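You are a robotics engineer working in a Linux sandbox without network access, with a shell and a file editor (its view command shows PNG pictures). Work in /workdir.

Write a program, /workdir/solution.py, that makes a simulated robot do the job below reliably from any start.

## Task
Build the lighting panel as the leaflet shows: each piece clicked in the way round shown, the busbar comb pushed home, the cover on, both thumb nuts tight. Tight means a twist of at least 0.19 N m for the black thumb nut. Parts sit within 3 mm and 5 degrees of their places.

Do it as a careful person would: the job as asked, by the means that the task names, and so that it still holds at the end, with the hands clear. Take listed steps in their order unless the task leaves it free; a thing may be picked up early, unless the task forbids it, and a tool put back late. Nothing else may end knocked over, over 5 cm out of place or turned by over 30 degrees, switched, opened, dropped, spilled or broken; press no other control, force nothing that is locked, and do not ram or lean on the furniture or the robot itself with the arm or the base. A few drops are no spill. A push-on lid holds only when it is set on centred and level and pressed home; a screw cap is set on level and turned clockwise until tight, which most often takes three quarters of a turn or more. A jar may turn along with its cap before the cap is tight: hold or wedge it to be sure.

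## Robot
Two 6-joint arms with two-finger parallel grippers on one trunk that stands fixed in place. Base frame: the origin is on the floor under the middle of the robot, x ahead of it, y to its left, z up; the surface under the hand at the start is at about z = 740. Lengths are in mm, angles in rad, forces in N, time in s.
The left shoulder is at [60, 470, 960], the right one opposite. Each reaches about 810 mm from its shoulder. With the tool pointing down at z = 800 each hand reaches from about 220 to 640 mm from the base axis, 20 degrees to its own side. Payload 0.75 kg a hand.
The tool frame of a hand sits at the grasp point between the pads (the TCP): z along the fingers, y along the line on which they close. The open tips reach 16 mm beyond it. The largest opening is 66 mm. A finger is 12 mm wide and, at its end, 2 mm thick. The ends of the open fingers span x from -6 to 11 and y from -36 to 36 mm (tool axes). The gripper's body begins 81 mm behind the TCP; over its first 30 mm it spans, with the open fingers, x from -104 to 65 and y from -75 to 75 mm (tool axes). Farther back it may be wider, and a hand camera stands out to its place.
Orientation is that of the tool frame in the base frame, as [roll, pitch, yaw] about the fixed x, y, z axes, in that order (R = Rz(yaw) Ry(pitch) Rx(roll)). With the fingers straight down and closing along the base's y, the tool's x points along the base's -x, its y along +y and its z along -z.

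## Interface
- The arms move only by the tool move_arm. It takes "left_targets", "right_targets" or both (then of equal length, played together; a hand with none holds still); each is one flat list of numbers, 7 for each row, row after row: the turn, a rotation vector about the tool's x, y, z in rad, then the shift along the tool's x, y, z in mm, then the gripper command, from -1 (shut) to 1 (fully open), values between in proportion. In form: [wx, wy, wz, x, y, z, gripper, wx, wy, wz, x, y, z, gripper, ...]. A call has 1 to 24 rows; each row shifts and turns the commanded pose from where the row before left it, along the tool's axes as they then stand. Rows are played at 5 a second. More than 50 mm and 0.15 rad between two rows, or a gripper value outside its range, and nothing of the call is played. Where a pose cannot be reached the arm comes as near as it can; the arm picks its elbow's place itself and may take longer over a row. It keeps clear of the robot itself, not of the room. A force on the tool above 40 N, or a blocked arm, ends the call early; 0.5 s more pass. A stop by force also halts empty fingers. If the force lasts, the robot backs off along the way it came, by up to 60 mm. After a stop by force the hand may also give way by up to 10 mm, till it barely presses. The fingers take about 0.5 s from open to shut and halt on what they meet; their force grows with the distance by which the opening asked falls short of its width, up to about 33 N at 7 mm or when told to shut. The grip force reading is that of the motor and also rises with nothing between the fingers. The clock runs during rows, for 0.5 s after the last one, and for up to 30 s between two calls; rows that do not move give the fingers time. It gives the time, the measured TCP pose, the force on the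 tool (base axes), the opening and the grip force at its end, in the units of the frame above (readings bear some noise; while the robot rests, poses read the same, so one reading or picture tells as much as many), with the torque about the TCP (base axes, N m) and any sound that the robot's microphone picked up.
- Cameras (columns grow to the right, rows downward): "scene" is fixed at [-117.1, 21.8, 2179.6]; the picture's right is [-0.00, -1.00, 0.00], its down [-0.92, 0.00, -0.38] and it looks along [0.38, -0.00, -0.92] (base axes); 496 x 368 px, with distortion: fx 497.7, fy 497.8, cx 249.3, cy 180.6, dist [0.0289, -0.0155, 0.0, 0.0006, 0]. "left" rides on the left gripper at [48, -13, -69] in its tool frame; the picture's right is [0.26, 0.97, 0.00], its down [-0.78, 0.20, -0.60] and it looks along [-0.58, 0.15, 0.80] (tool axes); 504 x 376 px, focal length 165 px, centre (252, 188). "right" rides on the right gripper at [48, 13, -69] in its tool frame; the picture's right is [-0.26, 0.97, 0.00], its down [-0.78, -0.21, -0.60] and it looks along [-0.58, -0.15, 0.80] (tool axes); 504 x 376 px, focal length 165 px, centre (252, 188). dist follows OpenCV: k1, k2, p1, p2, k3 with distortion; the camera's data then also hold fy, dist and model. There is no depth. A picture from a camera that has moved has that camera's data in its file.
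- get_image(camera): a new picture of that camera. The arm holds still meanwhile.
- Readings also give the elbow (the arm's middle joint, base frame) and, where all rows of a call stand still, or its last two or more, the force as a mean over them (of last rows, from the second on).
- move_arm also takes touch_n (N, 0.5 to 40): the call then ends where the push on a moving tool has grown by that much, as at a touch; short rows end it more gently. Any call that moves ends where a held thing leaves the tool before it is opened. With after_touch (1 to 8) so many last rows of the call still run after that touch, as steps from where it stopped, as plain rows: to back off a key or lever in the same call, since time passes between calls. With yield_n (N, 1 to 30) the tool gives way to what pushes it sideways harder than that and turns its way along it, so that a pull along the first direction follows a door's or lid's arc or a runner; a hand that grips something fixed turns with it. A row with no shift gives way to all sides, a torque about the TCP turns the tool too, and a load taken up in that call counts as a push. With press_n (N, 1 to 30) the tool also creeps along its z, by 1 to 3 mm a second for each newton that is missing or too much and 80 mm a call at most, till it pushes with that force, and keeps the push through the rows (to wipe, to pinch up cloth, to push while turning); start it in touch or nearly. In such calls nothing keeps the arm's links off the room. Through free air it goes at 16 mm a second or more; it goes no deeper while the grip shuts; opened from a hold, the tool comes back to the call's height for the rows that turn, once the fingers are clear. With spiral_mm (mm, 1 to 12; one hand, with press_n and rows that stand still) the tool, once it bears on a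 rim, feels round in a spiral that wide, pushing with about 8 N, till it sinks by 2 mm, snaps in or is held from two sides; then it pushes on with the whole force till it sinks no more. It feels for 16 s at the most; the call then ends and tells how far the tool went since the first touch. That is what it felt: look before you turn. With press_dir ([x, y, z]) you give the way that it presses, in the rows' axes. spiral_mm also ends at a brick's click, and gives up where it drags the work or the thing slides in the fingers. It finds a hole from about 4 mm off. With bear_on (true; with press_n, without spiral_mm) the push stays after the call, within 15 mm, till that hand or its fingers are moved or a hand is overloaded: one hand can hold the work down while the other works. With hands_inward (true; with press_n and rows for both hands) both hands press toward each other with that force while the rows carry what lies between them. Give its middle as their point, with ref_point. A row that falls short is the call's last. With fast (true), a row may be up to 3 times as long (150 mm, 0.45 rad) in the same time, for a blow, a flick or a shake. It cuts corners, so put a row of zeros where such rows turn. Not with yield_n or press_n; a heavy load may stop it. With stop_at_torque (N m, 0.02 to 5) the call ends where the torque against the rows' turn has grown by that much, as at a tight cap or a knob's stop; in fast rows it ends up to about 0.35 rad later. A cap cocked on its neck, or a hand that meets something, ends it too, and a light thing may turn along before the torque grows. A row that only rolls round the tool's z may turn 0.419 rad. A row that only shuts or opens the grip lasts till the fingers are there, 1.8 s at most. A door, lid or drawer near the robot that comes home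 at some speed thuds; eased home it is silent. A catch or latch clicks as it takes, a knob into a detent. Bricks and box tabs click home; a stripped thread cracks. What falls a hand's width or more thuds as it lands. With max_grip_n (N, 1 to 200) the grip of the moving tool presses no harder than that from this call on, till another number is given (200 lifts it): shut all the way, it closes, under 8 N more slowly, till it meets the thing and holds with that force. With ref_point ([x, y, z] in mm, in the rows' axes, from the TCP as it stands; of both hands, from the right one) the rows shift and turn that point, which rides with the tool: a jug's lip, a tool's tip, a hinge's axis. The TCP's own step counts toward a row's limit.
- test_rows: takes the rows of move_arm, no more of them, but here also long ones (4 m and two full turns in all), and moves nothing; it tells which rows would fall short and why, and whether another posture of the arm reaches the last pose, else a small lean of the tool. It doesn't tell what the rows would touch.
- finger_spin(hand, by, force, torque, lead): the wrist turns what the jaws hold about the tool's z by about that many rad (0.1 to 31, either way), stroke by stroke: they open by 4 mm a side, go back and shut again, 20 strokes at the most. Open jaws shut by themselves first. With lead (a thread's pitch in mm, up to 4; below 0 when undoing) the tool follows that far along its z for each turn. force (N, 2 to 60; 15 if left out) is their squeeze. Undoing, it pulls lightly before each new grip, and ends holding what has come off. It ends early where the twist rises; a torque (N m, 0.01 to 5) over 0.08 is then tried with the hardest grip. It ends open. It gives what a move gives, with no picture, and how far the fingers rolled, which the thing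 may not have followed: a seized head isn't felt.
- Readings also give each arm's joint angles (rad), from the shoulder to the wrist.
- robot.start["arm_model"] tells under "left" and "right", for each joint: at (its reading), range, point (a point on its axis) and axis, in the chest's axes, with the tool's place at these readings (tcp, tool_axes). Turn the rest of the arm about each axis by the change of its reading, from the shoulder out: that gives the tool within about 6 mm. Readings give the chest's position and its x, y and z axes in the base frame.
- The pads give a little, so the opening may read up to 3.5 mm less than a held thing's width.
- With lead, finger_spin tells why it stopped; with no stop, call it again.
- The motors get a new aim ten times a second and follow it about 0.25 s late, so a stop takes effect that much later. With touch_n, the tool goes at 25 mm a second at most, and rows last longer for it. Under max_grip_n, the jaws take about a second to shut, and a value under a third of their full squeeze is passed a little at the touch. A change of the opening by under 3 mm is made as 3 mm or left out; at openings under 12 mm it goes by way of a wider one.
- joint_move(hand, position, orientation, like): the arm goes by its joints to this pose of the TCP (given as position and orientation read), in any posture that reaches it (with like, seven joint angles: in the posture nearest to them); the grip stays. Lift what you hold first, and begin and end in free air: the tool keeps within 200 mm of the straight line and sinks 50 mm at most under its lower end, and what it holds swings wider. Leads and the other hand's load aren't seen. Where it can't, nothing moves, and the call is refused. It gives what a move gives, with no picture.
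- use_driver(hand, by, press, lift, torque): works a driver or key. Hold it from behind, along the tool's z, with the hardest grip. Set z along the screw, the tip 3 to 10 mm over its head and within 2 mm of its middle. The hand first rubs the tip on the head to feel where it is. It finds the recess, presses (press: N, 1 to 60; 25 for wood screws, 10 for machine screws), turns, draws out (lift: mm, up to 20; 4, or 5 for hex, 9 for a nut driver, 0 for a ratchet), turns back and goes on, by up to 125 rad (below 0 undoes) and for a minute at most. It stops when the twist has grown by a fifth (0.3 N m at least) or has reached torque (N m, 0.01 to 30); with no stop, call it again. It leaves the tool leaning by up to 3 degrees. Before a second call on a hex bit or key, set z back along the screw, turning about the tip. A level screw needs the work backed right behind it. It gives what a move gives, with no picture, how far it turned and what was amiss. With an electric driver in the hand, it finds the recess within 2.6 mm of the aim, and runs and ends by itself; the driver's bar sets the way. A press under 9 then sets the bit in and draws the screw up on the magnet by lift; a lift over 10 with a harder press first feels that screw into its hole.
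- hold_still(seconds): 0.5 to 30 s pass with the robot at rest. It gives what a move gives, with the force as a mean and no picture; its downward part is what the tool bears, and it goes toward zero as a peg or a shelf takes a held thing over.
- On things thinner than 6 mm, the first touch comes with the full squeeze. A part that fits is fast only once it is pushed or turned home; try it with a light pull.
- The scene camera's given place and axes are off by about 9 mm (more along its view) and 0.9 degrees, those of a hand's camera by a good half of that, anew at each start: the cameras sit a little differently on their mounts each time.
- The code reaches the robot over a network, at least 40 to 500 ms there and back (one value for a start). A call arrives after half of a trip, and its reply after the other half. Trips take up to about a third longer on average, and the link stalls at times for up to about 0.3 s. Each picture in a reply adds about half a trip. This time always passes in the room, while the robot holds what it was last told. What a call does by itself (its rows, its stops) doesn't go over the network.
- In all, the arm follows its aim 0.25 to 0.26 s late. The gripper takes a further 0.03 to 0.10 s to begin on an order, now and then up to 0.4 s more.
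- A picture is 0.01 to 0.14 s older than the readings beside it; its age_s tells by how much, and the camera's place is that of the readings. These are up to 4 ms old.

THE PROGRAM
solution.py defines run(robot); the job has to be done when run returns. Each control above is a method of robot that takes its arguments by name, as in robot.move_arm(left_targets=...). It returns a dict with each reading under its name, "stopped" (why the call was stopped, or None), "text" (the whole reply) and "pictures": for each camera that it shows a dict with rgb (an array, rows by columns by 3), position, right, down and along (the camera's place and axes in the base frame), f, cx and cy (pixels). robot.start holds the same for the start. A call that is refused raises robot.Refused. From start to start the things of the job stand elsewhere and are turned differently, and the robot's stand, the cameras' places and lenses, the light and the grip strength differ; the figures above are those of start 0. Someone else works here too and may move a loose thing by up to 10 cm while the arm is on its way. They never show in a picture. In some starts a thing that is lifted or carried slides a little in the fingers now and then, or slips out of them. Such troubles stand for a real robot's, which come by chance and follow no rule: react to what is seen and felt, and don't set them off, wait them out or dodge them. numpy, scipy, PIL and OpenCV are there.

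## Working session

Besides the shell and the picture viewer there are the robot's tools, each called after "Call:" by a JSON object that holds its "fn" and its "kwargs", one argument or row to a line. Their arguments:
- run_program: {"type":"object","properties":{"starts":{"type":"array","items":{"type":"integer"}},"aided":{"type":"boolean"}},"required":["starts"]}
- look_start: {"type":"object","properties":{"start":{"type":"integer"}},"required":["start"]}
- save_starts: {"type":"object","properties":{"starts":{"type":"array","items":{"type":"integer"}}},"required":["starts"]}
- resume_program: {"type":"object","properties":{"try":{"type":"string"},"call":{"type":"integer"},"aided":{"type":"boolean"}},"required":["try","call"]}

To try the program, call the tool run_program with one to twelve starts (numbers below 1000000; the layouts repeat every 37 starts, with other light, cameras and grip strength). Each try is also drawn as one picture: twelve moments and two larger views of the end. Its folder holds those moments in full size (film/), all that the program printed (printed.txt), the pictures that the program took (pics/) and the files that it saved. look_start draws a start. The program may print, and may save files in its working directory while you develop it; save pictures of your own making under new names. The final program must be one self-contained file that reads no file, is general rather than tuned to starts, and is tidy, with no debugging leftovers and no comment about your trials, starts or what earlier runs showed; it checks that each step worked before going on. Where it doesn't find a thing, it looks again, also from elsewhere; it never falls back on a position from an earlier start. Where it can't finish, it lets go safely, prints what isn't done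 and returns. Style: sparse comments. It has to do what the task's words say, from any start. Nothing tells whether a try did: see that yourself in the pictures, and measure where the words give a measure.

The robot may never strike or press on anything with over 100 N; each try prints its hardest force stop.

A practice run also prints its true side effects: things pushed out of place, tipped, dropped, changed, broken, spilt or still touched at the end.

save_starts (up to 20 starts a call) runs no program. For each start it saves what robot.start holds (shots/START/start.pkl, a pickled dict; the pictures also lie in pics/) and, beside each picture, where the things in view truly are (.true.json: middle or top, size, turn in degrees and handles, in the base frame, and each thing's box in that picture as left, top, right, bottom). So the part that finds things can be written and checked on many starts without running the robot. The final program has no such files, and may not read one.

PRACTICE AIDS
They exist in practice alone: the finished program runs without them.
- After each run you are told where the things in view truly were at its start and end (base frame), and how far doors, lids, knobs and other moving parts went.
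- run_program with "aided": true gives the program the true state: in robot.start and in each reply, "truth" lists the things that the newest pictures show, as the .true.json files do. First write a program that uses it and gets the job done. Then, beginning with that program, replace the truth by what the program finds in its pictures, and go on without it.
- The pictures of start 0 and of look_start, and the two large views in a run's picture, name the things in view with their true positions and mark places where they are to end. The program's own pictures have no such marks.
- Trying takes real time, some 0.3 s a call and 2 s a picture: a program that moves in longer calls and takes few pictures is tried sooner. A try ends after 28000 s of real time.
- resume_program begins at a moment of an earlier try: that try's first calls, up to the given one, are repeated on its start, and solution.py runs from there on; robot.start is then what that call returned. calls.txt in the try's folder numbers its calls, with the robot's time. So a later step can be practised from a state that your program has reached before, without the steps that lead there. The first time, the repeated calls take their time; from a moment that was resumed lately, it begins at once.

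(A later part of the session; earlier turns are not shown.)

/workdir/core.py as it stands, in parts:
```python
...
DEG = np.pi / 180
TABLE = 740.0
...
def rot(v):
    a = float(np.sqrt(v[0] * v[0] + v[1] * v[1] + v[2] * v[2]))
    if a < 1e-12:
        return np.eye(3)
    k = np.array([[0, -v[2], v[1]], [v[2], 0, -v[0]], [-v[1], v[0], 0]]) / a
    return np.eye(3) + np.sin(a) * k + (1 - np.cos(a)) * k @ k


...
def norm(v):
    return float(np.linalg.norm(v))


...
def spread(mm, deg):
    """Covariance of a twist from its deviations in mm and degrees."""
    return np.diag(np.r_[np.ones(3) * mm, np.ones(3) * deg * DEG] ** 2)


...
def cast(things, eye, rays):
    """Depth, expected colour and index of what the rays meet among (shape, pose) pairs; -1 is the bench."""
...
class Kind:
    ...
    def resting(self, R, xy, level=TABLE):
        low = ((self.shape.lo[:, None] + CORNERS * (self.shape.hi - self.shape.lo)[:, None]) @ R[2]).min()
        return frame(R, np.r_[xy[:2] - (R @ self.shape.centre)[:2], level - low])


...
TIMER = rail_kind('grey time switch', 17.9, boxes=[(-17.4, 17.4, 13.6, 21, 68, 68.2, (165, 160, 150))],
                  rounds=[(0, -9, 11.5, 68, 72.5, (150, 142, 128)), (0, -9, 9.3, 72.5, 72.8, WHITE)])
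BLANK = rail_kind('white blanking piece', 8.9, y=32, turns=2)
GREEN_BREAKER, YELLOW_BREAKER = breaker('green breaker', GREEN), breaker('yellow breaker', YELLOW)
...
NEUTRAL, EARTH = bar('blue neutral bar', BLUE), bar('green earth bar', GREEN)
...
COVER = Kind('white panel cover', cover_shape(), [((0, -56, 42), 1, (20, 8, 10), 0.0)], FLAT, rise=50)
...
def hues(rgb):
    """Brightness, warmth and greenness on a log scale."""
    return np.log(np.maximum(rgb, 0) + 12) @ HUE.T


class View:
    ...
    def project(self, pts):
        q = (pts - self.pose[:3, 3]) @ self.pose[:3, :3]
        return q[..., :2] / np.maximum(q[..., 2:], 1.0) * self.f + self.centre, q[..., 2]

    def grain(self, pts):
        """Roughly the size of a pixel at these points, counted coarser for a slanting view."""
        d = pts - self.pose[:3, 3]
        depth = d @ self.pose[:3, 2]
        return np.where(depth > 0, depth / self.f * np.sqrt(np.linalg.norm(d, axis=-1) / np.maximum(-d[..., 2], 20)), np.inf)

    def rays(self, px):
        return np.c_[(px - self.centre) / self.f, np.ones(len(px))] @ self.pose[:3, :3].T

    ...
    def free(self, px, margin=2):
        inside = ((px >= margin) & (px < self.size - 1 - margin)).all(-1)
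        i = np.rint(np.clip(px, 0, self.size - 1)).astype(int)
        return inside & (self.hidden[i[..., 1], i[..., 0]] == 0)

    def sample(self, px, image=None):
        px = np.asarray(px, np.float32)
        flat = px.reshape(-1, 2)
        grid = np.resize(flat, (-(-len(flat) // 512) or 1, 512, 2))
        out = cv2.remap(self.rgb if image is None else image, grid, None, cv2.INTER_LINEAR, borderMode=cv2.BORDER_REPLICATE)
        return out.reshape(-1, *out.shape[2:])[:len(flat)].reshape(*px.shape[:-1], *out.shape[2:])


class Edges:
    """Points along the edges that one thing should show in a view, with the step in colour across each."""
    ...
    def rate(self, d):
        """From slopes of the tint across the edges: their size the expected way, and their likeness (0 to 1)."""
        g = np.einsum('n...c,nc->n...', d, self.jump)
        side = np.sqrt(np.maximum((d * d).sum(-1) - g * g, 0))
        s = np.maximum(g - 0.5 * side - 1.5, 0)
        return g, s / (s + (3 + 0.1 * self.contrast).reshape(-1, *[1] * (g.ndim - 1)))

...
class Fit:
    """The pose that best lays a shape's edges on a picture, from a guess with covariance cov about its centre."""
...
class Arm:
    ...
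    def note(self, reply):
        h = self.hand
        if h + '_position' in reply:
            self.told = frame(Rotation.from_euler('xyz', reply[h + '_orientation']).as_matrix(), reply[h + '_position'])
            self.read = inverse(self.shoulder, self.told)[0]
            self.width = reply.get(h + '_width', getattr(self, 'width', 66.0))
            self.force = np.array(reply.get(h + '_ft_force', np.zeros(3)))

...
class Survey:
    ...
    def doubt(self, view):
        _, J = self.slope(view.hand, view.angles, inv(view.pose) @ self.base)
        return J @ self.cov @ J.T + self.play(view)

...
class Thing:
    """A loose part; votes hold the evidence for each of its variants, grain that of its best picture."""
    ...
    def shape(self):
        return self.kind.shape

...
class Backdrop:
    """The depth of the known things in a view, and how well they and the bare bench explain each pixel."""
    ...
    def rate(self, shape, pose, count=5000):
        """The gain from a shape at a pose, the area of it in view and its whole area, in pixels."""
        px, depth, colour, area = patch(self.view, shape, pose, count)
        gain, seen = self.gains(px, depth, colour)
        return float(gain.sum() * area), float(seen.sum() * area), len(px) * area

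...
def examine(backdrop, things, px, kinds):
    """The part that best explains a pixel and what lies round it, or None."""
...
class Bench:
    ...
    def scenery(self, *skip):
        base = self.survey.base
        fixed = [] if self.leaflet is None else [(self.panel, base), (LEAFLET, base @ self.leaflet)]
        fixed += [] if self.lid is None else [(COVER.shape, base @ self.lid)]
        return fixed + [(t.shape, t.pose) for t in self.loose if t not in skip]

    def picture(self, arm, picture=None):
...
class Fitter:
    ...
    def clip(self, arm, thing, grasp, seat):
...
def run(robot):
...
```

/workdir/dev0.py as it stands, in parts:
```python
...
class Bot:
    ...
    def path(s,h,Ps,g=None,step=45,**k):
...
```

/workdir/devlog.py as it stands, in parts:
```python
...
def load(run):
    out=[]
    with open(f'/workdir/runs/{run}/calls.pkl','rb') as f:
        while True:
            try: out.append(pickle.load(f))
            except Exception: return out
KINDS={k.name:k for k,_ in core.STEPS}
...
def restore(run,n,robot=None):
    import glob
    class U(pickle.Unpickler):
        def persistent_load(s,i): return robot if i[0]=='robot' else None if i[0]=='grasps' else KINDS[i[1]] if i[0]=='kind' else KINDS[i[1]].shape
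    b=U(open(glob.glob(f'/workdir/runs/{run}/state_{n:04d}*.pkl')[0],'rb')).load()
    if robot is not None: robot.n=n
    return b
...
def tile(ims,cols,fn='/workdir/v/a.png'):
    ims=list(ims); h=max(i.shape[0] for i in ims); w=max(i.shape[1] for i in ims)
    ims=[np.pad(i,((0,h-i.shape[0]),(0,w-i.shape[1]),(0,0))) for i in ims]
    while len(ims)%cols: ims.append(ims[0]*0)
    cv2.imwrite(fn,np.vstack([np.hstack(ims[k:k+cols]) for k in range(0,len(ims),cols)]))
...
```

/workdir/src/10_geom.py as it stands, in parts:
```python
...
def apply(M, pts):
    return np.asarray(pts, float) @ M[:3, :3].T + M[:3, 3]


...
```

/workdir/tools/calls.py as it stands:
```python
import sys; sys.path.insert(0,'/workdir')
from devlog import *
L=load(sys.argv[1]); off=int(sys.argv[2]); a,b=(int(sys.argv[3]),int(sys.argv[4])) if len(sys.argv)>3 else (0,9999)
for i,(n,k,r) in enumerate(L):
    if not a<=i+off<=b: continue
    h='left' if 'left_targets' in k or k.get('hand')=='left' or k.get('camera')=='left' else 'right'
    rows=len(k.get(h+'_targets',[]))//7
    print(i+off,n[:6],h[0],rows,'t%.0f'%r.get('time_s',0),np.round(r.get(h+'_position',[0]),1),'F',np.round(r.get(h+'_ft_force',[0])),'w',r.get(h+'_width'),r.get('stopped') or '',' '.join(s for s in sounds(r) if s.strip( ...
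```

```bash
cd /workdir && grep -v 'bear\|hover\|nudged' runs/042_start4/log.txt | cut -c1-170 | head -50; python3 tools/calls.py 042_start4 0 120 129 | cut -c1-130;  python3 tools/calls.py 042_start4 0 178 184 | cut -c1-130; python3 tools/calls.py 042_start6 0 143 149 | cut -c1-130; tail -25 runs/042_start4/printed.txt | cut -c1-250
```

```text
   forget busbar comb [265.9 -39.2 748.3]
  15 things, shift [-2.25 -5.12  0.13], bad [('busbar comb', 'busbar comb', array([-21.,  32.,   0.])), ('red main switch', 'grey time switch', array([-0.,  1., -0.])), (
 == step 0 blue neutral bar call 116 view 0 cpu 186
  takeL passR passL fitL 237 cost 10.81 call 116 tilt 30.0 room 15.48
   look 0.52 0.69 1.0 [-0.2 -0.2  0.5  0.1 -0.  -0.6] inf
   in [-0.6 -1.1 -1.3  0.1  0.3 -1. ] width 25.2 26.0
   held 0.62 0.62 [ 1.6 -0.9 -0.5 -0.   0.8  0.6] 25.2 inf
  passR passL fitL 337 cost 9.22 call 127 tilt 37.64 room 65.02
TROUBLE the left arm was stopped: stopped in row 5 (left hand): the held thing left the tool; the commanded pose is now the measured one 128
   forget blue neutral bar [733.7 318.1 888.4]
   forget busbar comb [265.3 -40.9 748.3]
  takeL passR passL fitL 237 cost 10.66 call 170 tilt 30.0 room 21.38
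   look 0.52 0.71 1.0 [ 0.2  0.2  0.5  0.1 -0.1  0. ] inf
   in [ 0.3 -2.6  0.4  0.  -0.  -0.8] width 24.8 26.0
   held 0.61 0.62 [ 0.9 -1.4 -1.1  0.2  0.7 -1.1] 24.8 inf
  passR passL fitL 343 cost 9.23 call 182 tilt 52.8 room 53.9
TROUBLE the left arm was stopped: stopped in row 5 (left hand): the held thing left the tool; the commanded pose is now the measured one 183
   forget blue neutral bar [727.  326.2 889. ]
  takeL passR passL fitL 237 cost 10.61 call 187 tilt 30.0 room 26.62
   look 0.52 0.72 1.0 [ 0.7  0.4  0.8  0.1 -0.1 -0.4] inf
   in [-0.7  0.2 -0.5 -0.1  0.1 -0.3] width 25.2 26.0
   held 0.61 0.61 [ 0.8 -0.4 -0.6  0.2  0.9  0.4] 25.2 inf
  passR passL fitL 339 cost 9.27 call 195 tilt 45.37 room 57.36
   held 0.58 0.63 [-0.3 -0.3 -0.5 -0.4  2.2 -0.5] 25.2 inf
   in [ 0.6 -0.3 -0.2 -0.7 -0.1  0. ] width 25.2 26.0
   held 0.63 0.63 [-0.2  1.  -1.3  0.2  0.2  0.2] 25.2 inf
  passL fitL 141 cost 4.92 call 209 tilt 49.47 room 61.38
   held 0.58 0.58 [-0.4 -0.1  0.5  0.1 -0.5 -0.4] 25.2 inf
   in [ 0.3 -0.2  0.6 -0.1  0.1  0.1] width 15.1 16.0
   held 0.46 0.46 [ 0.1 -1.2 -0.5  1.3 -0.8  0.4] 15.1 inf
  fitL 384 cost 0.21 call 223 tilt 10.94 room 64.07
TROUBLE the blue neutral bar slipped out of the fingers 224
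   forget blue neutral bar [496.5 126.7 774.7]
FAILED Traceback (most recent call last):
. File "solution.py", line 12, in run
.   F.advance(); save(F.bench,'_%d'%F.step); nv=dump_views(nv)
.   ~~~~~~~~~^^
. File "/workdir/core.py", line 2094, in advance
.   raise Trouble('the %s could not be fitted' % kind.name)
core.Trouble: the blue neutral bar could not be fitted

step 0 call 224 cpu 251 wall 800 MB 453
120 move_a l 8 t499 [703.9 358.7 774.3] F [-9.  1.  2.] w 40.0  
121 move_a l 4 t501 [705.2 356.7 772.1] F [-10.   1.   2.] w 40.0  
122 move_a l 5 t503 [708.5 351.4 756.5] F [-10.   1.   2.] w 40.0  
123 move_a l 4 t504 [711.5 350.7 757.8] F [-11.   1.   2.] w 40.0  
124 move_a l 4 t506 [710.1 350.7 757.4] F [-5. -1.  0.] w 40.0  
125 move_a l 2 t507 [710.1 350.9 757.9] F [-4. -1.  1.] w 25.2  
126 move_a l 7 t509 [706.6 350.6 783.7] F [ 9. -0. -4.] w 25.2  
127 get_im l 0 t0 [0] F [0] w None  taken
128 move_a l 24 t511 [704.5 350.9 897.9] F [-0.  1. -2.] w 0.0 stopped in row 5 (left hand): the held thing left the tool; the com
129 move_a l 7 t514 [703.  350.5 913.5] F [ 5. -0. -2.] w 0.0  
178 move_a l 4 t690 [700.  358.3 758.4] F [-9.  0.  2.] w 40.0  
179 move_a l 4 t692 [700.1 358.3 759.5] F [-8.  0.  2.] w 40.0  
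180 move_a l 2 t693 [700.8 358.8 760.3] F [-11.  -1.   2.] w 24.8  
181 move_a l 7 t695 [700.6 359.4 784.7] F [ 9.  0. -3.] w 24.8  
182 get_im l 0 t0 [0] F [0] w None  taken
183 move_a l 24 t698 [700.9 359.4 900.7] F [7. 0. 1.] w 0.0 stopped in row 5 (left hand): the held thing left the tool; the comman
184 move_a l 7 t700 [702.1 359.3 926.8] F [ 3. -0. -1.] w 0.0  
143 move_a l 4 t593 [563.8 407.4 761.9] F [-6. -0.  1.] w 40.1  
144 move_a l 4 t595 [565.1 407.2 763.5] F [-6.  1.  0.] w 40.1  
145 move_a l 2 t596 [565.4 407.5 763.5] F [-6.  2.  2.] w 25.0  
146 move_a l 7 t598 [562.8 407.8 788.2] F [ 0.  0. -3.] w 25.0  
147 get_im l 0 t0 [0] F [0] w None  taken
148 move_a l 19 t602 [542.8 292.7 820.1] F [ 1. -0. -0.] w 0.0 stopped in row 5 (left hand): the held thing left the tool; the com
149 move_a l 7 t604 [537.  294.1 838.6] F [-0.  0. -2.] w 0.0  
TROUBLE the left arm was stopped: stopped in row 5 (left hand): the held thing left the tool; the commanded pose is now the measured one 128
TROUBLE the left arm was stopped: stopped in row 5 (left hand): the held thing left the tool; the commanded pose is now the measured one 183
TROUBLE the blue neutral bar slipped out of the fingers 224
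FAILED Traceback (most recent call last):
. File "solution.py", line 12, in run
.   F.advance(); save(F.bench,'_%d'%F.step); nv=dump_views(nv)
.   ~~~~~~~~~^^
. File "/workdir/core.py", line 2094, in advance
.   raise Trouble('the %s could not be fitted' % kind.name)
core.Trouble: the blue neutral bar could not be fitted

step 0 call 224 cpu 251 wall 800 MB 453
```

```bash
cd /workdir && for s in 1 2 3 4 6 7 9 10; do echo "== $s"; sed -n '1,/== step 0/p' runs/042_start$s/log.txt | cut -c1-330; done; python3 -c "
import json
t=json.load(open('shots/10/pics/000_scene.true.json')) 
t=t['things'] if isinstance(t,dict) else t
for x in t: print(x['name'],x.get('centre'),x.get('yaw'),x.get('tilt'))"
```

```text
== 1
   forget white blanking piece [ 313.3 -187.1  774. ]
  16 things, shift [-2.19  2.23  0.13], bad []
 == step 0 blue neutral bar call 62 view 0 cpu 108
== 2
   forget white blanking piece [ 389.4 -290.5  774. ]
   forget white blanking piece [410.  -52.7 774. ]
  16 things, shift [-5.77  1.02  0.28], bad [('yellow breaker', 'blue breaker', array([58., 67.,  0.]))]
 == step 0 blue neutral bar call 122 view 0 cpu 128
== 3
  16 things, shift [2.15 2.49 0.13], bad [('grey time switch', 'black earth leakage trip', array([ 0., -0., -0.]))]
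 == step 0 blue neutral bar call 33 view 0 cpu 60
== 4
   forget busbar comb [265.9 -39.2 748.3]
  15 things, shift [-2.25 -5.12  0.13], bad [('busbar comb', 'busbar comb', array([-21.,  32.,   0.])), ('red main switch', 'grey time switch', array([-0.,  1., -0.])), ('yellow breaker', 'green breaker', array([-22.,  60.,   0.]))]
 == step 0 blue neutral bar call 116 view 0 cpu 186
== 6
  15 things, shift [-2.71 -3.1   0.28], bad [('red main switch', 'yellow breaker', array([-3., 10.,  0.])), ('black earth leakage trip', 'grey time switch', array([-3.,  2., -0.])), ('yellow breaker', 'green breaker', array([28., 61.,  0.]))]
 == step 0 blue neutral bar call 135 view 0 cpu 172
== 7
  16 things, shift [-2.76 -4.65  0.13], bad [('red main switch', 'grey time switch', array([-4.,  1., -0.]))]
 == step 0 blue neutral bar call 50 view 0 cpu 70
== 9
   forget green breaker [ 439.2 -220.5  778.3]
   forget blue breaker [ 323.8 -253.3  778.3]
   forget busbar comb [403.2 412.6 748.3]
  15 things, shift [-2.08  1.54  0.13], bad [('white panel cover', 'blue neutral bar', array([234., -78., -18.])), ('black earth leakage trip', 'grey time switch', array([ 2., -0., -0.]))]
 == step 0 blue neutral bar call 128 view 0 cpu 167
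== 10
   forget green breaker [ 495.7 -109.9  778.3]
   forget yellow breaker [ 493.5 -168.   748.9]
  15 things, shift [-0.34 -4.03 -0.05], bad [('green breaker', 'red main switch', array([ -4., -46., -20.])), ('blue breaker', 'white blanking piece', array([-9., -2., -4.]))]
 == step 0 blue neutral bar call 140 view 0 cpu 191
busbar comb [326.0, 42.0, 748.0] 94.0 0
white panel cover [411.0, 410.0, 766.0] -104.0 0
blue neutral bar [612.0, 252.0, 748.0] -67.0 90
green earth bar [644.0, 382.0, 748.0] -81.0 90
red main switch [492.0, -153.0, 758.0] 103.0 90
black earth leakage trip [666.0, -293.0, 758.0] 168.0 90
green breaker [376.0, -245.0, 778.0] -97.0 0
green breaker [496.0, -107.0, 778.0] -85.0 0
yellow breaker [464.0, -318.0, 778.0] -57.0 0
blue breaker [350.0, -171.0, 778.0] -79.0 0
blue breaker [484.0, -234.0, 778.0] -83.0 0
grey time switch [662.0, -124.0, 758.0] -77.0 90
white blanking piece [445.0, -428.0, 749.0] 1.0 90
black end stop [344.0, -334.0, 745.0] -174.0 90
black thumb nut [311.0, -413.0, 748.0] 125.0 0
black thumb nut [582.0, -234.0, 748.0] 139.0 0
```

View /workdir/runs/042_start10/film.png

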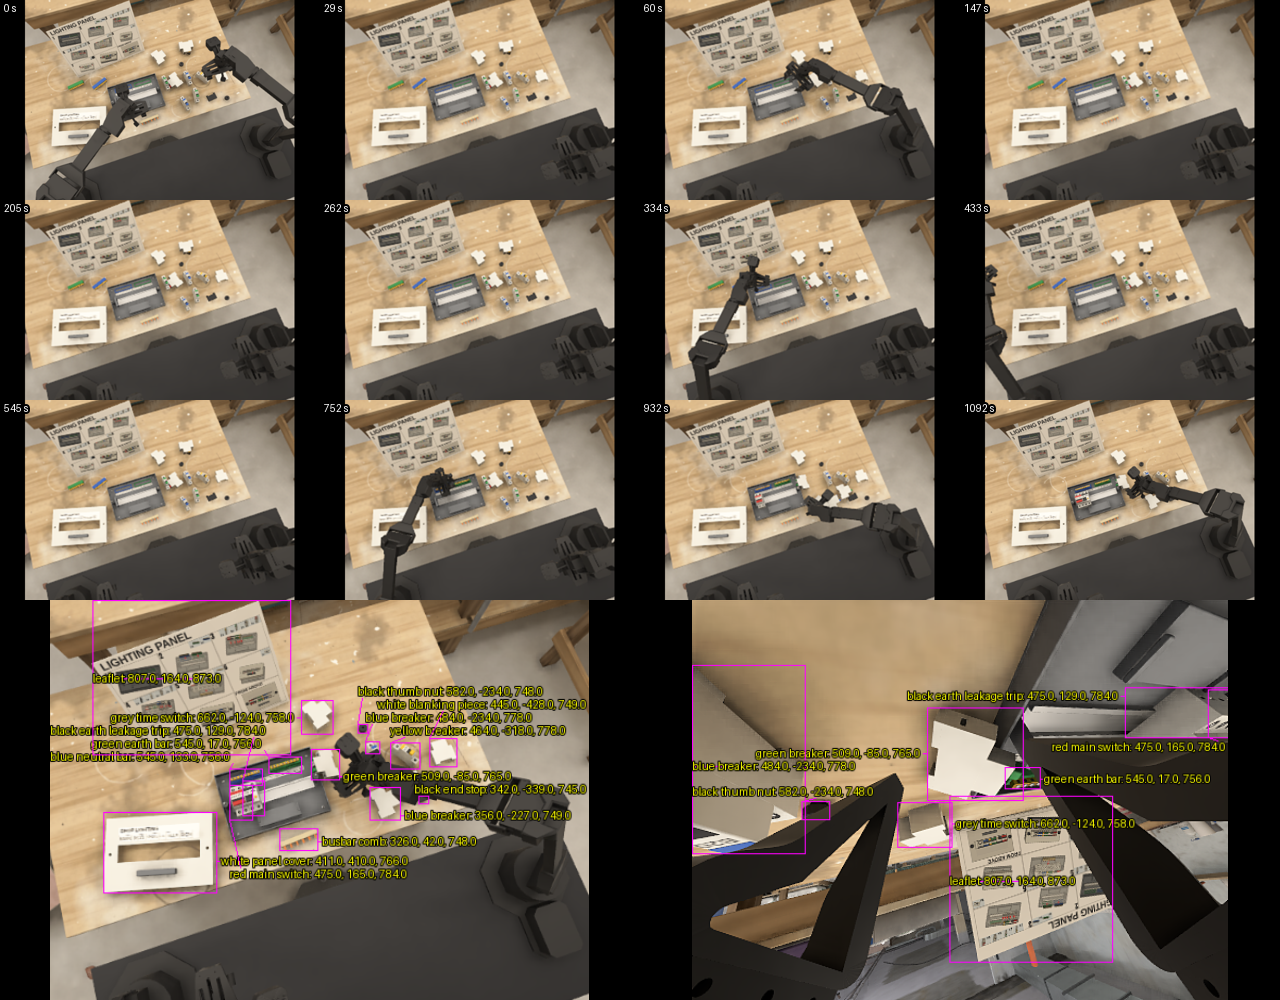

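```bash
cd /workdir && cat > tools/sv.py <<'E'
import sys; sys.path.insert(0,'/workdir')
from devlog import *
from core import *
import glob, json
def truths(s):
    t=json.load(open(f'/workdir/shots/{s%37}/pics/000_scene.true.json')); t=t['things'] if isinstance(t,dict) else t
    return [x for x in t if x['name'] in KINDS]
def tpose(t,shift):
    k=KINDS[t['name']]; R=rot(Z*t['yaw']*DEG)
    if t['tilt']: R=R@(rot(X*np.pi/2) if k in(NEUTRAL,EARTH) else np.array([[0,0,1],[0,-1,0],[1,0,0.]]))
    return Thing(k,k.resting(R,np.array(t['centre'])+shift))
def survey(run):
    """bench after survey, its views, true things in the bench's frame"""
    n=int(sorted(glob.glob(f'/workdir/runs/{run}/state_*.pkl'))[0].split('state_')[1][:4]); b=restore(run,n); L=load(run); V=[]
    b.floor=TABLE+85
    for a in b.arms.values(): a.note(L[0][2])
    V=[b.picture(a,L[0][2]['pictures'][h]) for h,a in b.arms.items()]
    for i,(nm,k,r) in enumerate(L[1:n+1],1):
        if nm=='get_image': V.append(b.picture(b.arms[k['camera']],r['pictures'][k['camera']])); V[-1].call=i
        else:
            for a in b.arms.values(): a.note(r)
    T=truths(int(run.split('start')[1])); c=np.array([t['centre'] for t in T]); m=np.array([t.middle for t in b.loose])
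    d=m[np.linalg.norm(c[:,None]-m,axis=2).argmin(1)]-c; ok=np.linalg.norm(d-np.median(d,0),axis=1)<8
    A=np.c_[np.ones(len(c)),c[:,:2]]; co=np.linalg.lstsq(A[ok],d[ok],rcond=None)[0]
    return b,V,[tpose(t,s) for t,s in zip(T,A@co)]
def crop(v,p,r=70,s=200,things=()):
    px,dp=v.project(p); h=r*v.f/dp; k=s/2/h
    M=np.array([[-k,0,s/2+k*px[0]],[0,-k,s/2+k*px[1]]])
    im=cv2.warpAffine(np.clip(v.rgb*(1-.4*v.hidden[...,None]),0,255).astype(np.uint8)[:,:,::-1],M,(s,s),flags=cv2.INTER_CUBIC)
    for sh,pose in things:
        for q in Edges(v,sh,pose,step=1.5).px: cv2.circle(im,tuple(np.rint(M@np.r_[q,1]).astype(int).tolist()),0,(255,0,255),-1)
    return im
E
cat > tools/sv1.py <<'E'
from sv import *
b,V,T=survey(sys.argv[1]); ims=[]
for i in map(int,sys.argv[2:]):
  th=T[i]; others=b.scenery(*b.loose)+[(t.shape,t.pose) for t in T if t is not th]; n=0
  for j,v in enumerate(V):
    g=v.grain(th.middle)
    if g>1.7: continue
    bd=Backdrop(v,others); gain,seen,whole=bd.rate(th.shape,th.pose)
    if seen<.65*whole or not whole or n>=7: continue
    fit=Fit(v,th.shape,th.pose,spread((3,3,1),(.3,.3,3)),others); gain,seen,whole=bd.rate(th.shape,fit.pose)
    f=examine(bd,others,v.project(th.middle)[0],[TIMER,YELLOW_BREAKER,BLANK] if th.shape.colour[0,0]>230 and th.kind is not COVER else [th.kind])
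    print(i,j,'g%.1f share %.2f gain %.2f seen %.2f'%(g,fit.share,gain/seen,seen/whole),f and (f.kind.name,(f.middle-th.middle).round()))
    ims.append(crop(v,th.middle,things=[(th.shape,fit.pose)],s=180)); n+=1
tile(ims,7)
E
cd tools && python3 sv1.py 042_start10 7 9
```

```text
7 7 g1.2 share 0.56 gain 0.40 seen 0.74 ('green breaker', array([-1., -0.,  0.]))
7 10 g1.4 share 0.60 gain 0.18 seen 1.00 None
7 11 g1.5 share 0.64 gain 0.12 seen 1.00 None
7 28 g1.0 share 0.48 gain 0.26 seen 0.80 None
9 0 g1.7 share 0.57 gain 0.22 seen 1.00 ('blue breaker', array([-1.,  1.,  0.]))
9 1 g1.5 share 0.52 gain 0.52 seen 0.98 ('blue breaker', array([ 1., -1.,  0.]))
9 11 g1.6 share 0.58 gain 0.39 seen 1.00 ('blue breaker', array([-0., -1.,  0.]))
9 30 g1.4 share 0.56 gain 0.50 seen 1.00 ('blue breaker', array([ 1., -0.,  0.]))
9 43 g0.8 share 0.67 gain 0.60 seen 1.00 ('white blanking piece', array([ 0., -0., -4.]))
```

View /workdir/v/a.png

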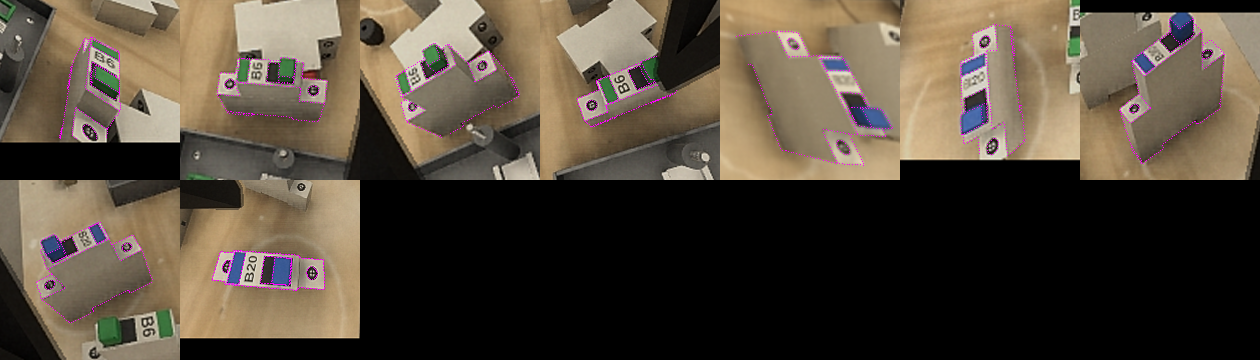

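```bash
cd /workdir/tools && cat > sv2.py <<'E'
from sv import *
# colour statistics by surface class
import collections
D=collections.defaultdict(list)
for s in (1,2,3,4,6,7,9,10):
    b,V,T=survey(f'042_start{s}'); things=b.scenery(*b.loose)+[(t.shape,t.pose) for t in T]
    for v in V[:16:2]:
        px=np.mgrid[2:502:3,2:374:3].reshape(2,-1).T.astype(float); px=px[v.free(px)]
        out=[cast(things,v.pose[:3,3],v.rays(px+d)) for d in ((0,0),(2,0),(-2,0),(0,2),(0,-2))]
        dp,col,own=out[0]; ok=np.all([np.abs(o[1]-col).max(1)<1 for o in out[1:]],0)&(own!=1)
        P=v.pose[:3,3]+v.rays(px)*dp[:,None]; ok&=(v.grain(P)<2.6)&(P[:,0]>240)&(P[:,0]<750)&(np.abs(P[:,1])<600)
        h=v.sample(px,v.hue); c=np.rint(col).astype(int)
        for k in np.unique(np.c_[c,own==0][ok],axis=0): D[tuple(k.tolist())].append((s,h[ok&(np.c_[c,own==0]==k).all(1)]))
pickle.dump(dict(D),open('../hues.pkl','wb'))
for k,L in sorted(D.items(),key=lambda kv:-sum(len(h) for _,h in kv[1]))[:34]:
    h=np.concatenate([h for _,h in L])-hues(np.float32(k[:3])); q=np.percentile(h,[3,16,50,84,97],axis=0)
    print(k,len(h),hues(np.float32(k[:3])),q[:,0],q[:,1],q[:,2])
for s in (1,2,3,4,6,7,9,10):
    print(s,*[np.median(np.concatenate([h for t,h in D[k] if t==s]),0) for k in sorted(D,key=lambda k:-sum(len(h) for _,h in D[k]))[:4]])
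E
time python3 sv2.py
```

```text
(200, 168, 122, 0) 201611 [5.15 0.46 0.02] [-0.6  -0.29 -0.07  0.08  0.18] [-0.2  -0.15 -0.    0.06  0.1 ] [-0.01 -0.01 -0.    0.01  0.01]
(100, 98, 95, 1) 52915 [4.7  0.05 0.  ] [-0.44 -0.22  0.03  0.16  0.23] [0.02 0.03 0.05 0.08 0.12] [-0.01  0.    0.01  0.02  0.02]
(232, 220, 196, 0) 45293 [5.43 0.16 0.01] [-0.45 -0.12 -0.01  0.07  0.13] [-0.05 -0.01  0.02  0.04  0.08] [-0.    0.    0.    0.01  0.05]
(139, 124, 102, 0) 18904 [4.89 0.28 0.01] [-0.54 -0.25 -0.02  0.13  0.27] [-0.07 -0.03  0.    0.05  0.09] [-0.01  0.    0.01  0.01  0.02]
(220, 210, 192, 1) 12681 [5.39 0.13 0.01] [-0.53 -0.24 -0.03  0.08  0.14] [-0.05 -0.01  0.01  0.04  0.08] [-0.01 -0.    0.    0.01  0.02]
(116, 113, 108, 1) 11558 [4.82 0.06 0.  ] [-0.27 -0.04  0.06  0.11  0.15] [0.   0.01 0.03 0.07 0.09] [-0.    0.    0.01  0.01  0.02]
(60, 55, 49, 1) 9040 [ 4.2   0.17 -0.01] [-0.65 -0.43 -0.16  0.05  0.2 ] [-0.21 -0.13 -0.09  0.05  0.14] [-0.01  0.    0.02  0.03  0.08]
(232, 220, 196, 1) 3379 [5.43 0.16 0.01] [-0.57 -0.33 -0.11  0.    0.08] [-0.04 -0.02  0.    0.02  0.06] [-0.01 -0.   -0.    0.01  0.01]
(222, 196, 146, 0) 2196 [5.29 0.39 0.04] [-0.49 -0.16 -0.05  0.01  0.13] [-0.03 -0.01  0.01  0.03  0.06] [-0.01 -0.    0.    0.01  0.02]
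(122, 118, 109, 0) 1242 [4.85 0.1  0.01] [-0.48 -0.05  0.03  0.08  0.1 ] [-0.02 -0.    0.02  0.05  0.08] [-0.01 -0.    0.    0.01  0.01]
(62, 59, 53, 0) 795 [4.25 0.13 0.01] [-0.47 -0.23 -0.02  0.07  0.28] [-0.06 -0.03 -0.01  0.04  0.2 ] [-0.04 -0.02 -0.01  0.    0.03]
(68, 146, 72, 0) 582 [ 4.63 -0.05  0.66] [-0.15 -0.07  0.01  0.14  0.18] [-0.05 -0.01  0.02  0.06  0.24] [-0.18 -0.09 -0.05 -0.03 -0.  ]
(66, 100, 172, 0) 573 [ 4.76 -0.86  0.02] [-0.22 -0.11  0.    0.09  0.18] [-0.05  0.05  0.1   0.17  0.44] [-0.06 -0.02  0.01  0.03  0.04]
(133, 111, 76, 0) 506 [4.76 0.5  0.04] [-0.57 -0.37 -0.19 -0.07  0.11] [-0.08 -0.05 -0.02  0.01  0.08] [-0.02 -0.01  0.    0.01  0.02]
(70, 64, 56, 1) 395 [ 4.32  0.19 -0.  ] [-0.82 -0.73 -0.27 -0.04  0.28] [-0.17 -0.15 -0.12 -0.07 -0.04] [-0.02 -0.    0.01  0.02  0.03]
(73, 67, 57, 0) 274 [4.35 0.21 0.01] [-0.09 -0.01  0.08  0.24  0.5 ] [-0.12 -0.11 -0.09 -0.05 -0.02] [-0.01 -0.    0.    0.01  0.02]
(40, 56, 89, 0) 213 [ 4.26 -0.66  0.  ] [-0.33 -0.23 -0.08  0.08  0.24] [-0.32 -0.13 -0.03  0.13  0.69] [-0.06 -0.02  0.02  0.05  0.07]
(66, 100, 172, 1) 184 [ 4.76 -0.86  0.02] [-0.27 -0.22 -0.1   0.04  0.11] [0.04 0.11 0.16 0.22 0.27] [-0.04 -0.03 -0.01  0.    0.02]
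(68, 146, 72, 1) 133 [ 4.63 -0.05  0.66] [-0.43 -0.07  0.04  0.12  0.18] [-0.01  0.01  0.03  0.05  0.07] [-0.22 -0.18 -0.14 -0.1  -0.06]
(185, 140, 50, 0) 133 [4.81 1.16 0.2 ] [-0.68 -0.43 -0.    0.15  0.36] [-0.55 -0.36 -0.15 -0.    0.26] [-0.17 -0.12 -0.05 -0.02  0.05]
(41, 82, 37, 0) 111 [4.14 0.08 0.6 ] [-0.43 -0.23 -0.06  0.05  0.19] [-0.17 -0.04  0.05  0.25  0.39] [-0.35 -0.21 -0.03  0.04  0.1 ]
(185, 100, 48, 0) 92 [ 4.7   1.19 -0.09] [-0.25 -0.12 -0.03  0.29  0.43] [-0.33 -0.21 -0.07 -0.01  0.01] [-0.02 -0.01  0.    0.01  0.03]
(37, 33, 28, 0) 87 [ 3.8  0.2 -0. ] [-0.59 -0.46 -0.33 -0.01  0.66] [-0.1   0.02  0.12  0.26  0.63] [-0.03 -0.01  0.01  0.03  0.08]
(85, 80, 72, 0) 80 [4.51 0.14 0.  ] [-0.51 -0.33  0.19  0.63  0.79] [-0.04 -0.03 -0.    0.04  0.11] [-0.02 -0.01  0.    0.01  0.02]
(132, 119, 100, 1) 78 [4.85 0.25 0.01] [-0.84 -0.65 -0.16  0.26  0.41] [-0.14 -0.13 -0.11 -0.08 -0.03] [-0.03 -0.    0.    0.01  0.02]
(239, 182, 45, 0) 34 [4.95 1.48 0.34] [-0.14 -0.1   0.01  0.1   0.19] [-0.57 -0.32 -0.14 -0.02  0.02] [-0.18 -0.09 -0.05 -0.01  0.  ]
(99, 90, 78, 0) 27 [ 4.61  0.21 -0.  ] [-0.42 -0.26 -0.17 -0.09  0.36] [-0.03  0.09  0.12  0.15  0.18] [-0.02 -0.    0.    0.02  0.04]
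(118, 34, 25, 0) 22 [ 4.1   1.26 -0.54] [-0.45 -0.11  0.08  0.81  0.91] [-0.77 -0.76 -0.01  0.08  0.13] [0.02 0.06 0.13 0.48 0.49]
(143, 103, 23, 0) 14 [4.45 1.49 0.3 ] [-0.19 -0.02  0.03  0.18  0.39] [-0.78 -0.3   0.06  0.2   0.26] [-0.22 -0.11  0.02  0.09  0.1 ]
(111, 79, 26, 0) 12 [4.32 1.17 0.17] [-0.45 -0.3  -0.2  -0.07  0.11] [-0.04  0.35  0.53  0.78  0.88] [-0.12  0.    0.11  0.19  0.22]
(50, 40, 30, 0) 6 [ 3.94  0.39 -0.02] [-0.13 -0.08  0.28  0.64  1.4 ] [-0.22 -0.15 -0.11 -0.07 -0.06] [0.02 0.03 0.04 0.05 0.05]
(9, 9, 8, 0) 4 [3.03 0.05 0.02] [-0.39 -0.38 -0.32 -0.12 -0.01] [-0.03 -0.02 -0.    0.07  0.12] [-0.02 -0.02 -0.    0.02  0.03]
(170, 170, 170, 1) 3 [ 5.2  0.  -0. ] [-0.47 -0.4  -0.21 -0.11 -0.08] [0.11 0.12 0.13 0.14 0.15] [0.01 0.01 0.01 0.01 0.01]
(197, 60, 48, 0) 2 [ 4.57  1.25 -0.57] [0.19 0.25 0.4  0.56 0.61] [-0.58 -0.53 -0.4  -0.26 -0.21] [0.15 0.19 0.29 0.39 0.43]
1 [5.14 0.45 0.02] [4.8  0.08 0.01] [5.49 0.16 0.01] [4.92 0.26 0.01]
2 [5.06 0.48 0.02] [4.71 0.12 0.01] [5.42 0.19 0.02] [4.83 0.31 0.01]
3 [4.87 0.44 0.02] [4.57 0.08 0.01] [5.16 0.16 0.02] [4.66 0.27 0.02]
4 [5.08 0.46 0.02] [4.71 0.09 0.01] [5.39 0.17 0.02] [4.87 0.28 0.01]
6 [5.12 0.42 0.02] [4.75 0.09 0.01] [5.47 0.19 0.01] [4.91 0.28 0.01]
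7 [5.05 0.47 0.02] [4.72 0.11 0.01] [5.37 0.19 0.02] [4.86 0.3  0.01]
9 [5.14 0.47 0.02] [4.79 0.15 0.01] [5.43 0.23 0.03] [4.94 0.34 0.02]
10 [5.07 0.44 0.02] [4.76 0.13 0.01] [5.42 0.18 0.02] [4.84 0.29 0.02]
real	0m5.785s
user	0m5.158s
sys	0m0.841s
```

```bash
cd /workdir && cp -r src src_ctx7 && cat tools/ed.py && cat > tools/sv3.py <<'E'
from sv import *
ims=[]
for run,i in (('042_start4',0),('042_start9',1),('042_start9',0),('042_start6',4)):
  b,V,T=survey(run); th=T[i]; others=b.scenery(*b.loose)+[(t.shape,t.pose) for t in T if t is not th]; n=0
  for j,v in enumerate(V):
    g=v.grain(th.middle)
    if g>2.3: continue
    bd=Backdrop(v,others); gain,seen,whole=bd.rate(th.shape,th.pose)
    if seen<.5*whole or not whole or n>=6: continue
    fit=Fit(v,th.shape,th.pose,spread((3,3,1),(.3,.3,3)),others); gain,seen,whole=bd.rate(th.shape,fit.pose)
    f=examine(bd,others,v.project(th.middle)[0],[TIMER,YELLOW_BREAKER,BLANK] if th.shape.colour[0,0]>230 and th.kind is not COVER else [th.kind])
    print(i,j,'g%.1f share %.2f gain %.2f seen %.2f'%(g,fit.share,gain/seen,seen/whole),f and (f.kind.name,(f.middle-th.middle).round()))
    ims.append(crop(v,th.middle,r=th.shape.radius*1.3,things=[(th.shape,fit.pose)],s=200)); n+=1
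  ims+=[ims[0]*0]*(6-n)
tile(ims,6)
E
cd tools; python3 sv3.py
```

```text
def sub(fn,a,b):
    fn='/workdir/'+fn; s=open(fn).read(); assert s.count(a)==1,(fn,a,s.count(a)); open(fn,'w').write(s.replace(a,b))
0 0 g1.4 share 0.54 gain 0.18 seen 1.00 ('busbar comb', array([-24.,  30.,   0.]))
0 8 g1.7 share 0.72 gain 0.13 seen 0.70 None
0 10 g1.8 share 0.69 gain 0.15 seen 1.00 ('busbar comb', array([-0.,  1.,  0.]))
0 28 g1.6 share 0.47 gain 0.23 seen 1.00 ('busbar comb', array([-1.,  0.,  0.]))
0 33 g1.1 share 0.48 gain 0.22 seen 1.00 None
1 2 g2.2 share 0.77 gain 0.36 seen 0.77 ('white panel cover', array([-1.,  1.,  0.]))
1 14 g1.4 share 0.74 gain 0.38 seen 0.76 ('white panel cover', array([1., 3., 0.]))
1 20 g1.9 share 0.76 gain 0.34 seen 0.94 ('white panel cover', array([1., 1., 0.]))
1 29 g1.5 share 0.74 gain 0.29 seen 0.88 ('white panel cover', array([1., 2., 0.]))
0 0 g2.0 share 0.48 gain 0.10 seen 1.00 ('busbar comb', array([0., 2., 0.]))
0 3 g1.7 share 0.65 gain 0.14 seen 0.60 None
0 7 g1.3 share 0.54 gain 0.16 seen 0.67 ('busbar comb', array([-0., -0.,  0.]))
0 8 g1.4 share 0.75 gain 0.18 seen 0.90 ('busbar comb', array([-0.,  1.,  0.]))
0 9 g1.7 share 0.77 gain 0.14 seen 1.00 ('busbar comb', array([-0.,  1.,  0.]))
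0 11 g0.8 share 0.60 gain 0.21 seen 0.86 ('busbar comb', array([-0.,  1.,  0.]))
4 0 g2.2 share 0.53 gain 0.37 seen 0.58 ('yellow breaker', array([-4.,  8.,  0.]))
4 13 g0.9 share 0.57 gain 0.44 seen 0.58 None
4 22 g1.6 share 0.49 gain 0.43 seen 1.00 ('red main switch', array([-1., -2.,  0.]))
4 28 g1.4 share 0.54 gain 0.39 seen 0.99 ('red main switch', array([-0., -1.,  0.]))
4 34 g1.7 share 0.55 gain 0.24 seen 0.97 ('red main switch', array([-0.,  0.,  0.]))
```

View /workdir/v/a.png

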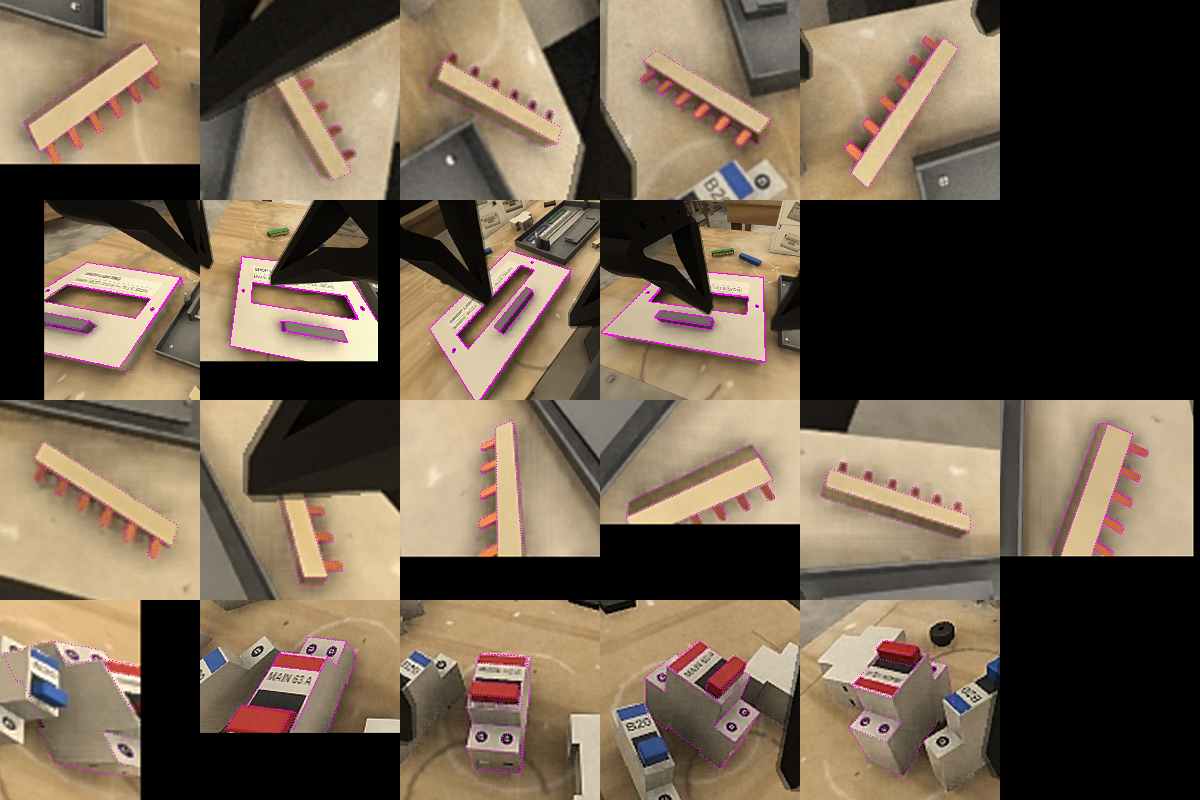

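```bash
cd /workdir/tools && ls ../runs/042_start2 | grep state | tr '\n' ' '; cat > z7.py <<'E'
from sv import *
run='042_start2'; L=load(run); n=[int(f.split('state_')[1][:4]) for f in sorted(glob.glob(f'../runs/{run}/state_*_13.pkl'))][0]
b=restore(run,n); ims=[]
for i in range(n-110,n+60):
    nm,k,r=L[i]
    if nm=='get_image':
        v=b.picture(b.arms[k['camera']],r['pictures'][k['camera']])
        f=Fit(v,b.panel,b.survey.base,b.survey.doubt(v))
        x,y=np.meshgrid(np.arange(-115,120,.2),np.arange(30,-30,-.2)); P=apply(f.pose,np.dstack([x,y,x*0+73.2])); px,d=v.project(P)
        if v.free(px).mean()>.7: ims.append((float(v.grain(P[150,600])),np.uint8(v.sample(px).clip(0,255))[:,:,::-1]))
    else:
        for a in b.arms.values(): a.note(r)
print([round(g,2) for g,_ in ims]); ims.sort(key=lambda t:t[0]); tile([i for _,i in ims[:2]],1)
E
python3 z7.py
```

```text
state_0122.pkl state_0180_1.pkl state_0236_2.pkl state_0292_3.pkl state_0321_4.pkl state_0356_5.pkl state_0382_6.pkl state_0410_7.pkl state_0437_8.pkl state_0465_9.pkl state_0534_10.pkl state_0563_11.pkl state_0643_12.pkl state_0686_13.pkl state_0710_14.pkl state_1033_15.pkl [4.26, 4.65, 2.59, 2.89, 1.73, 1.73]
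```

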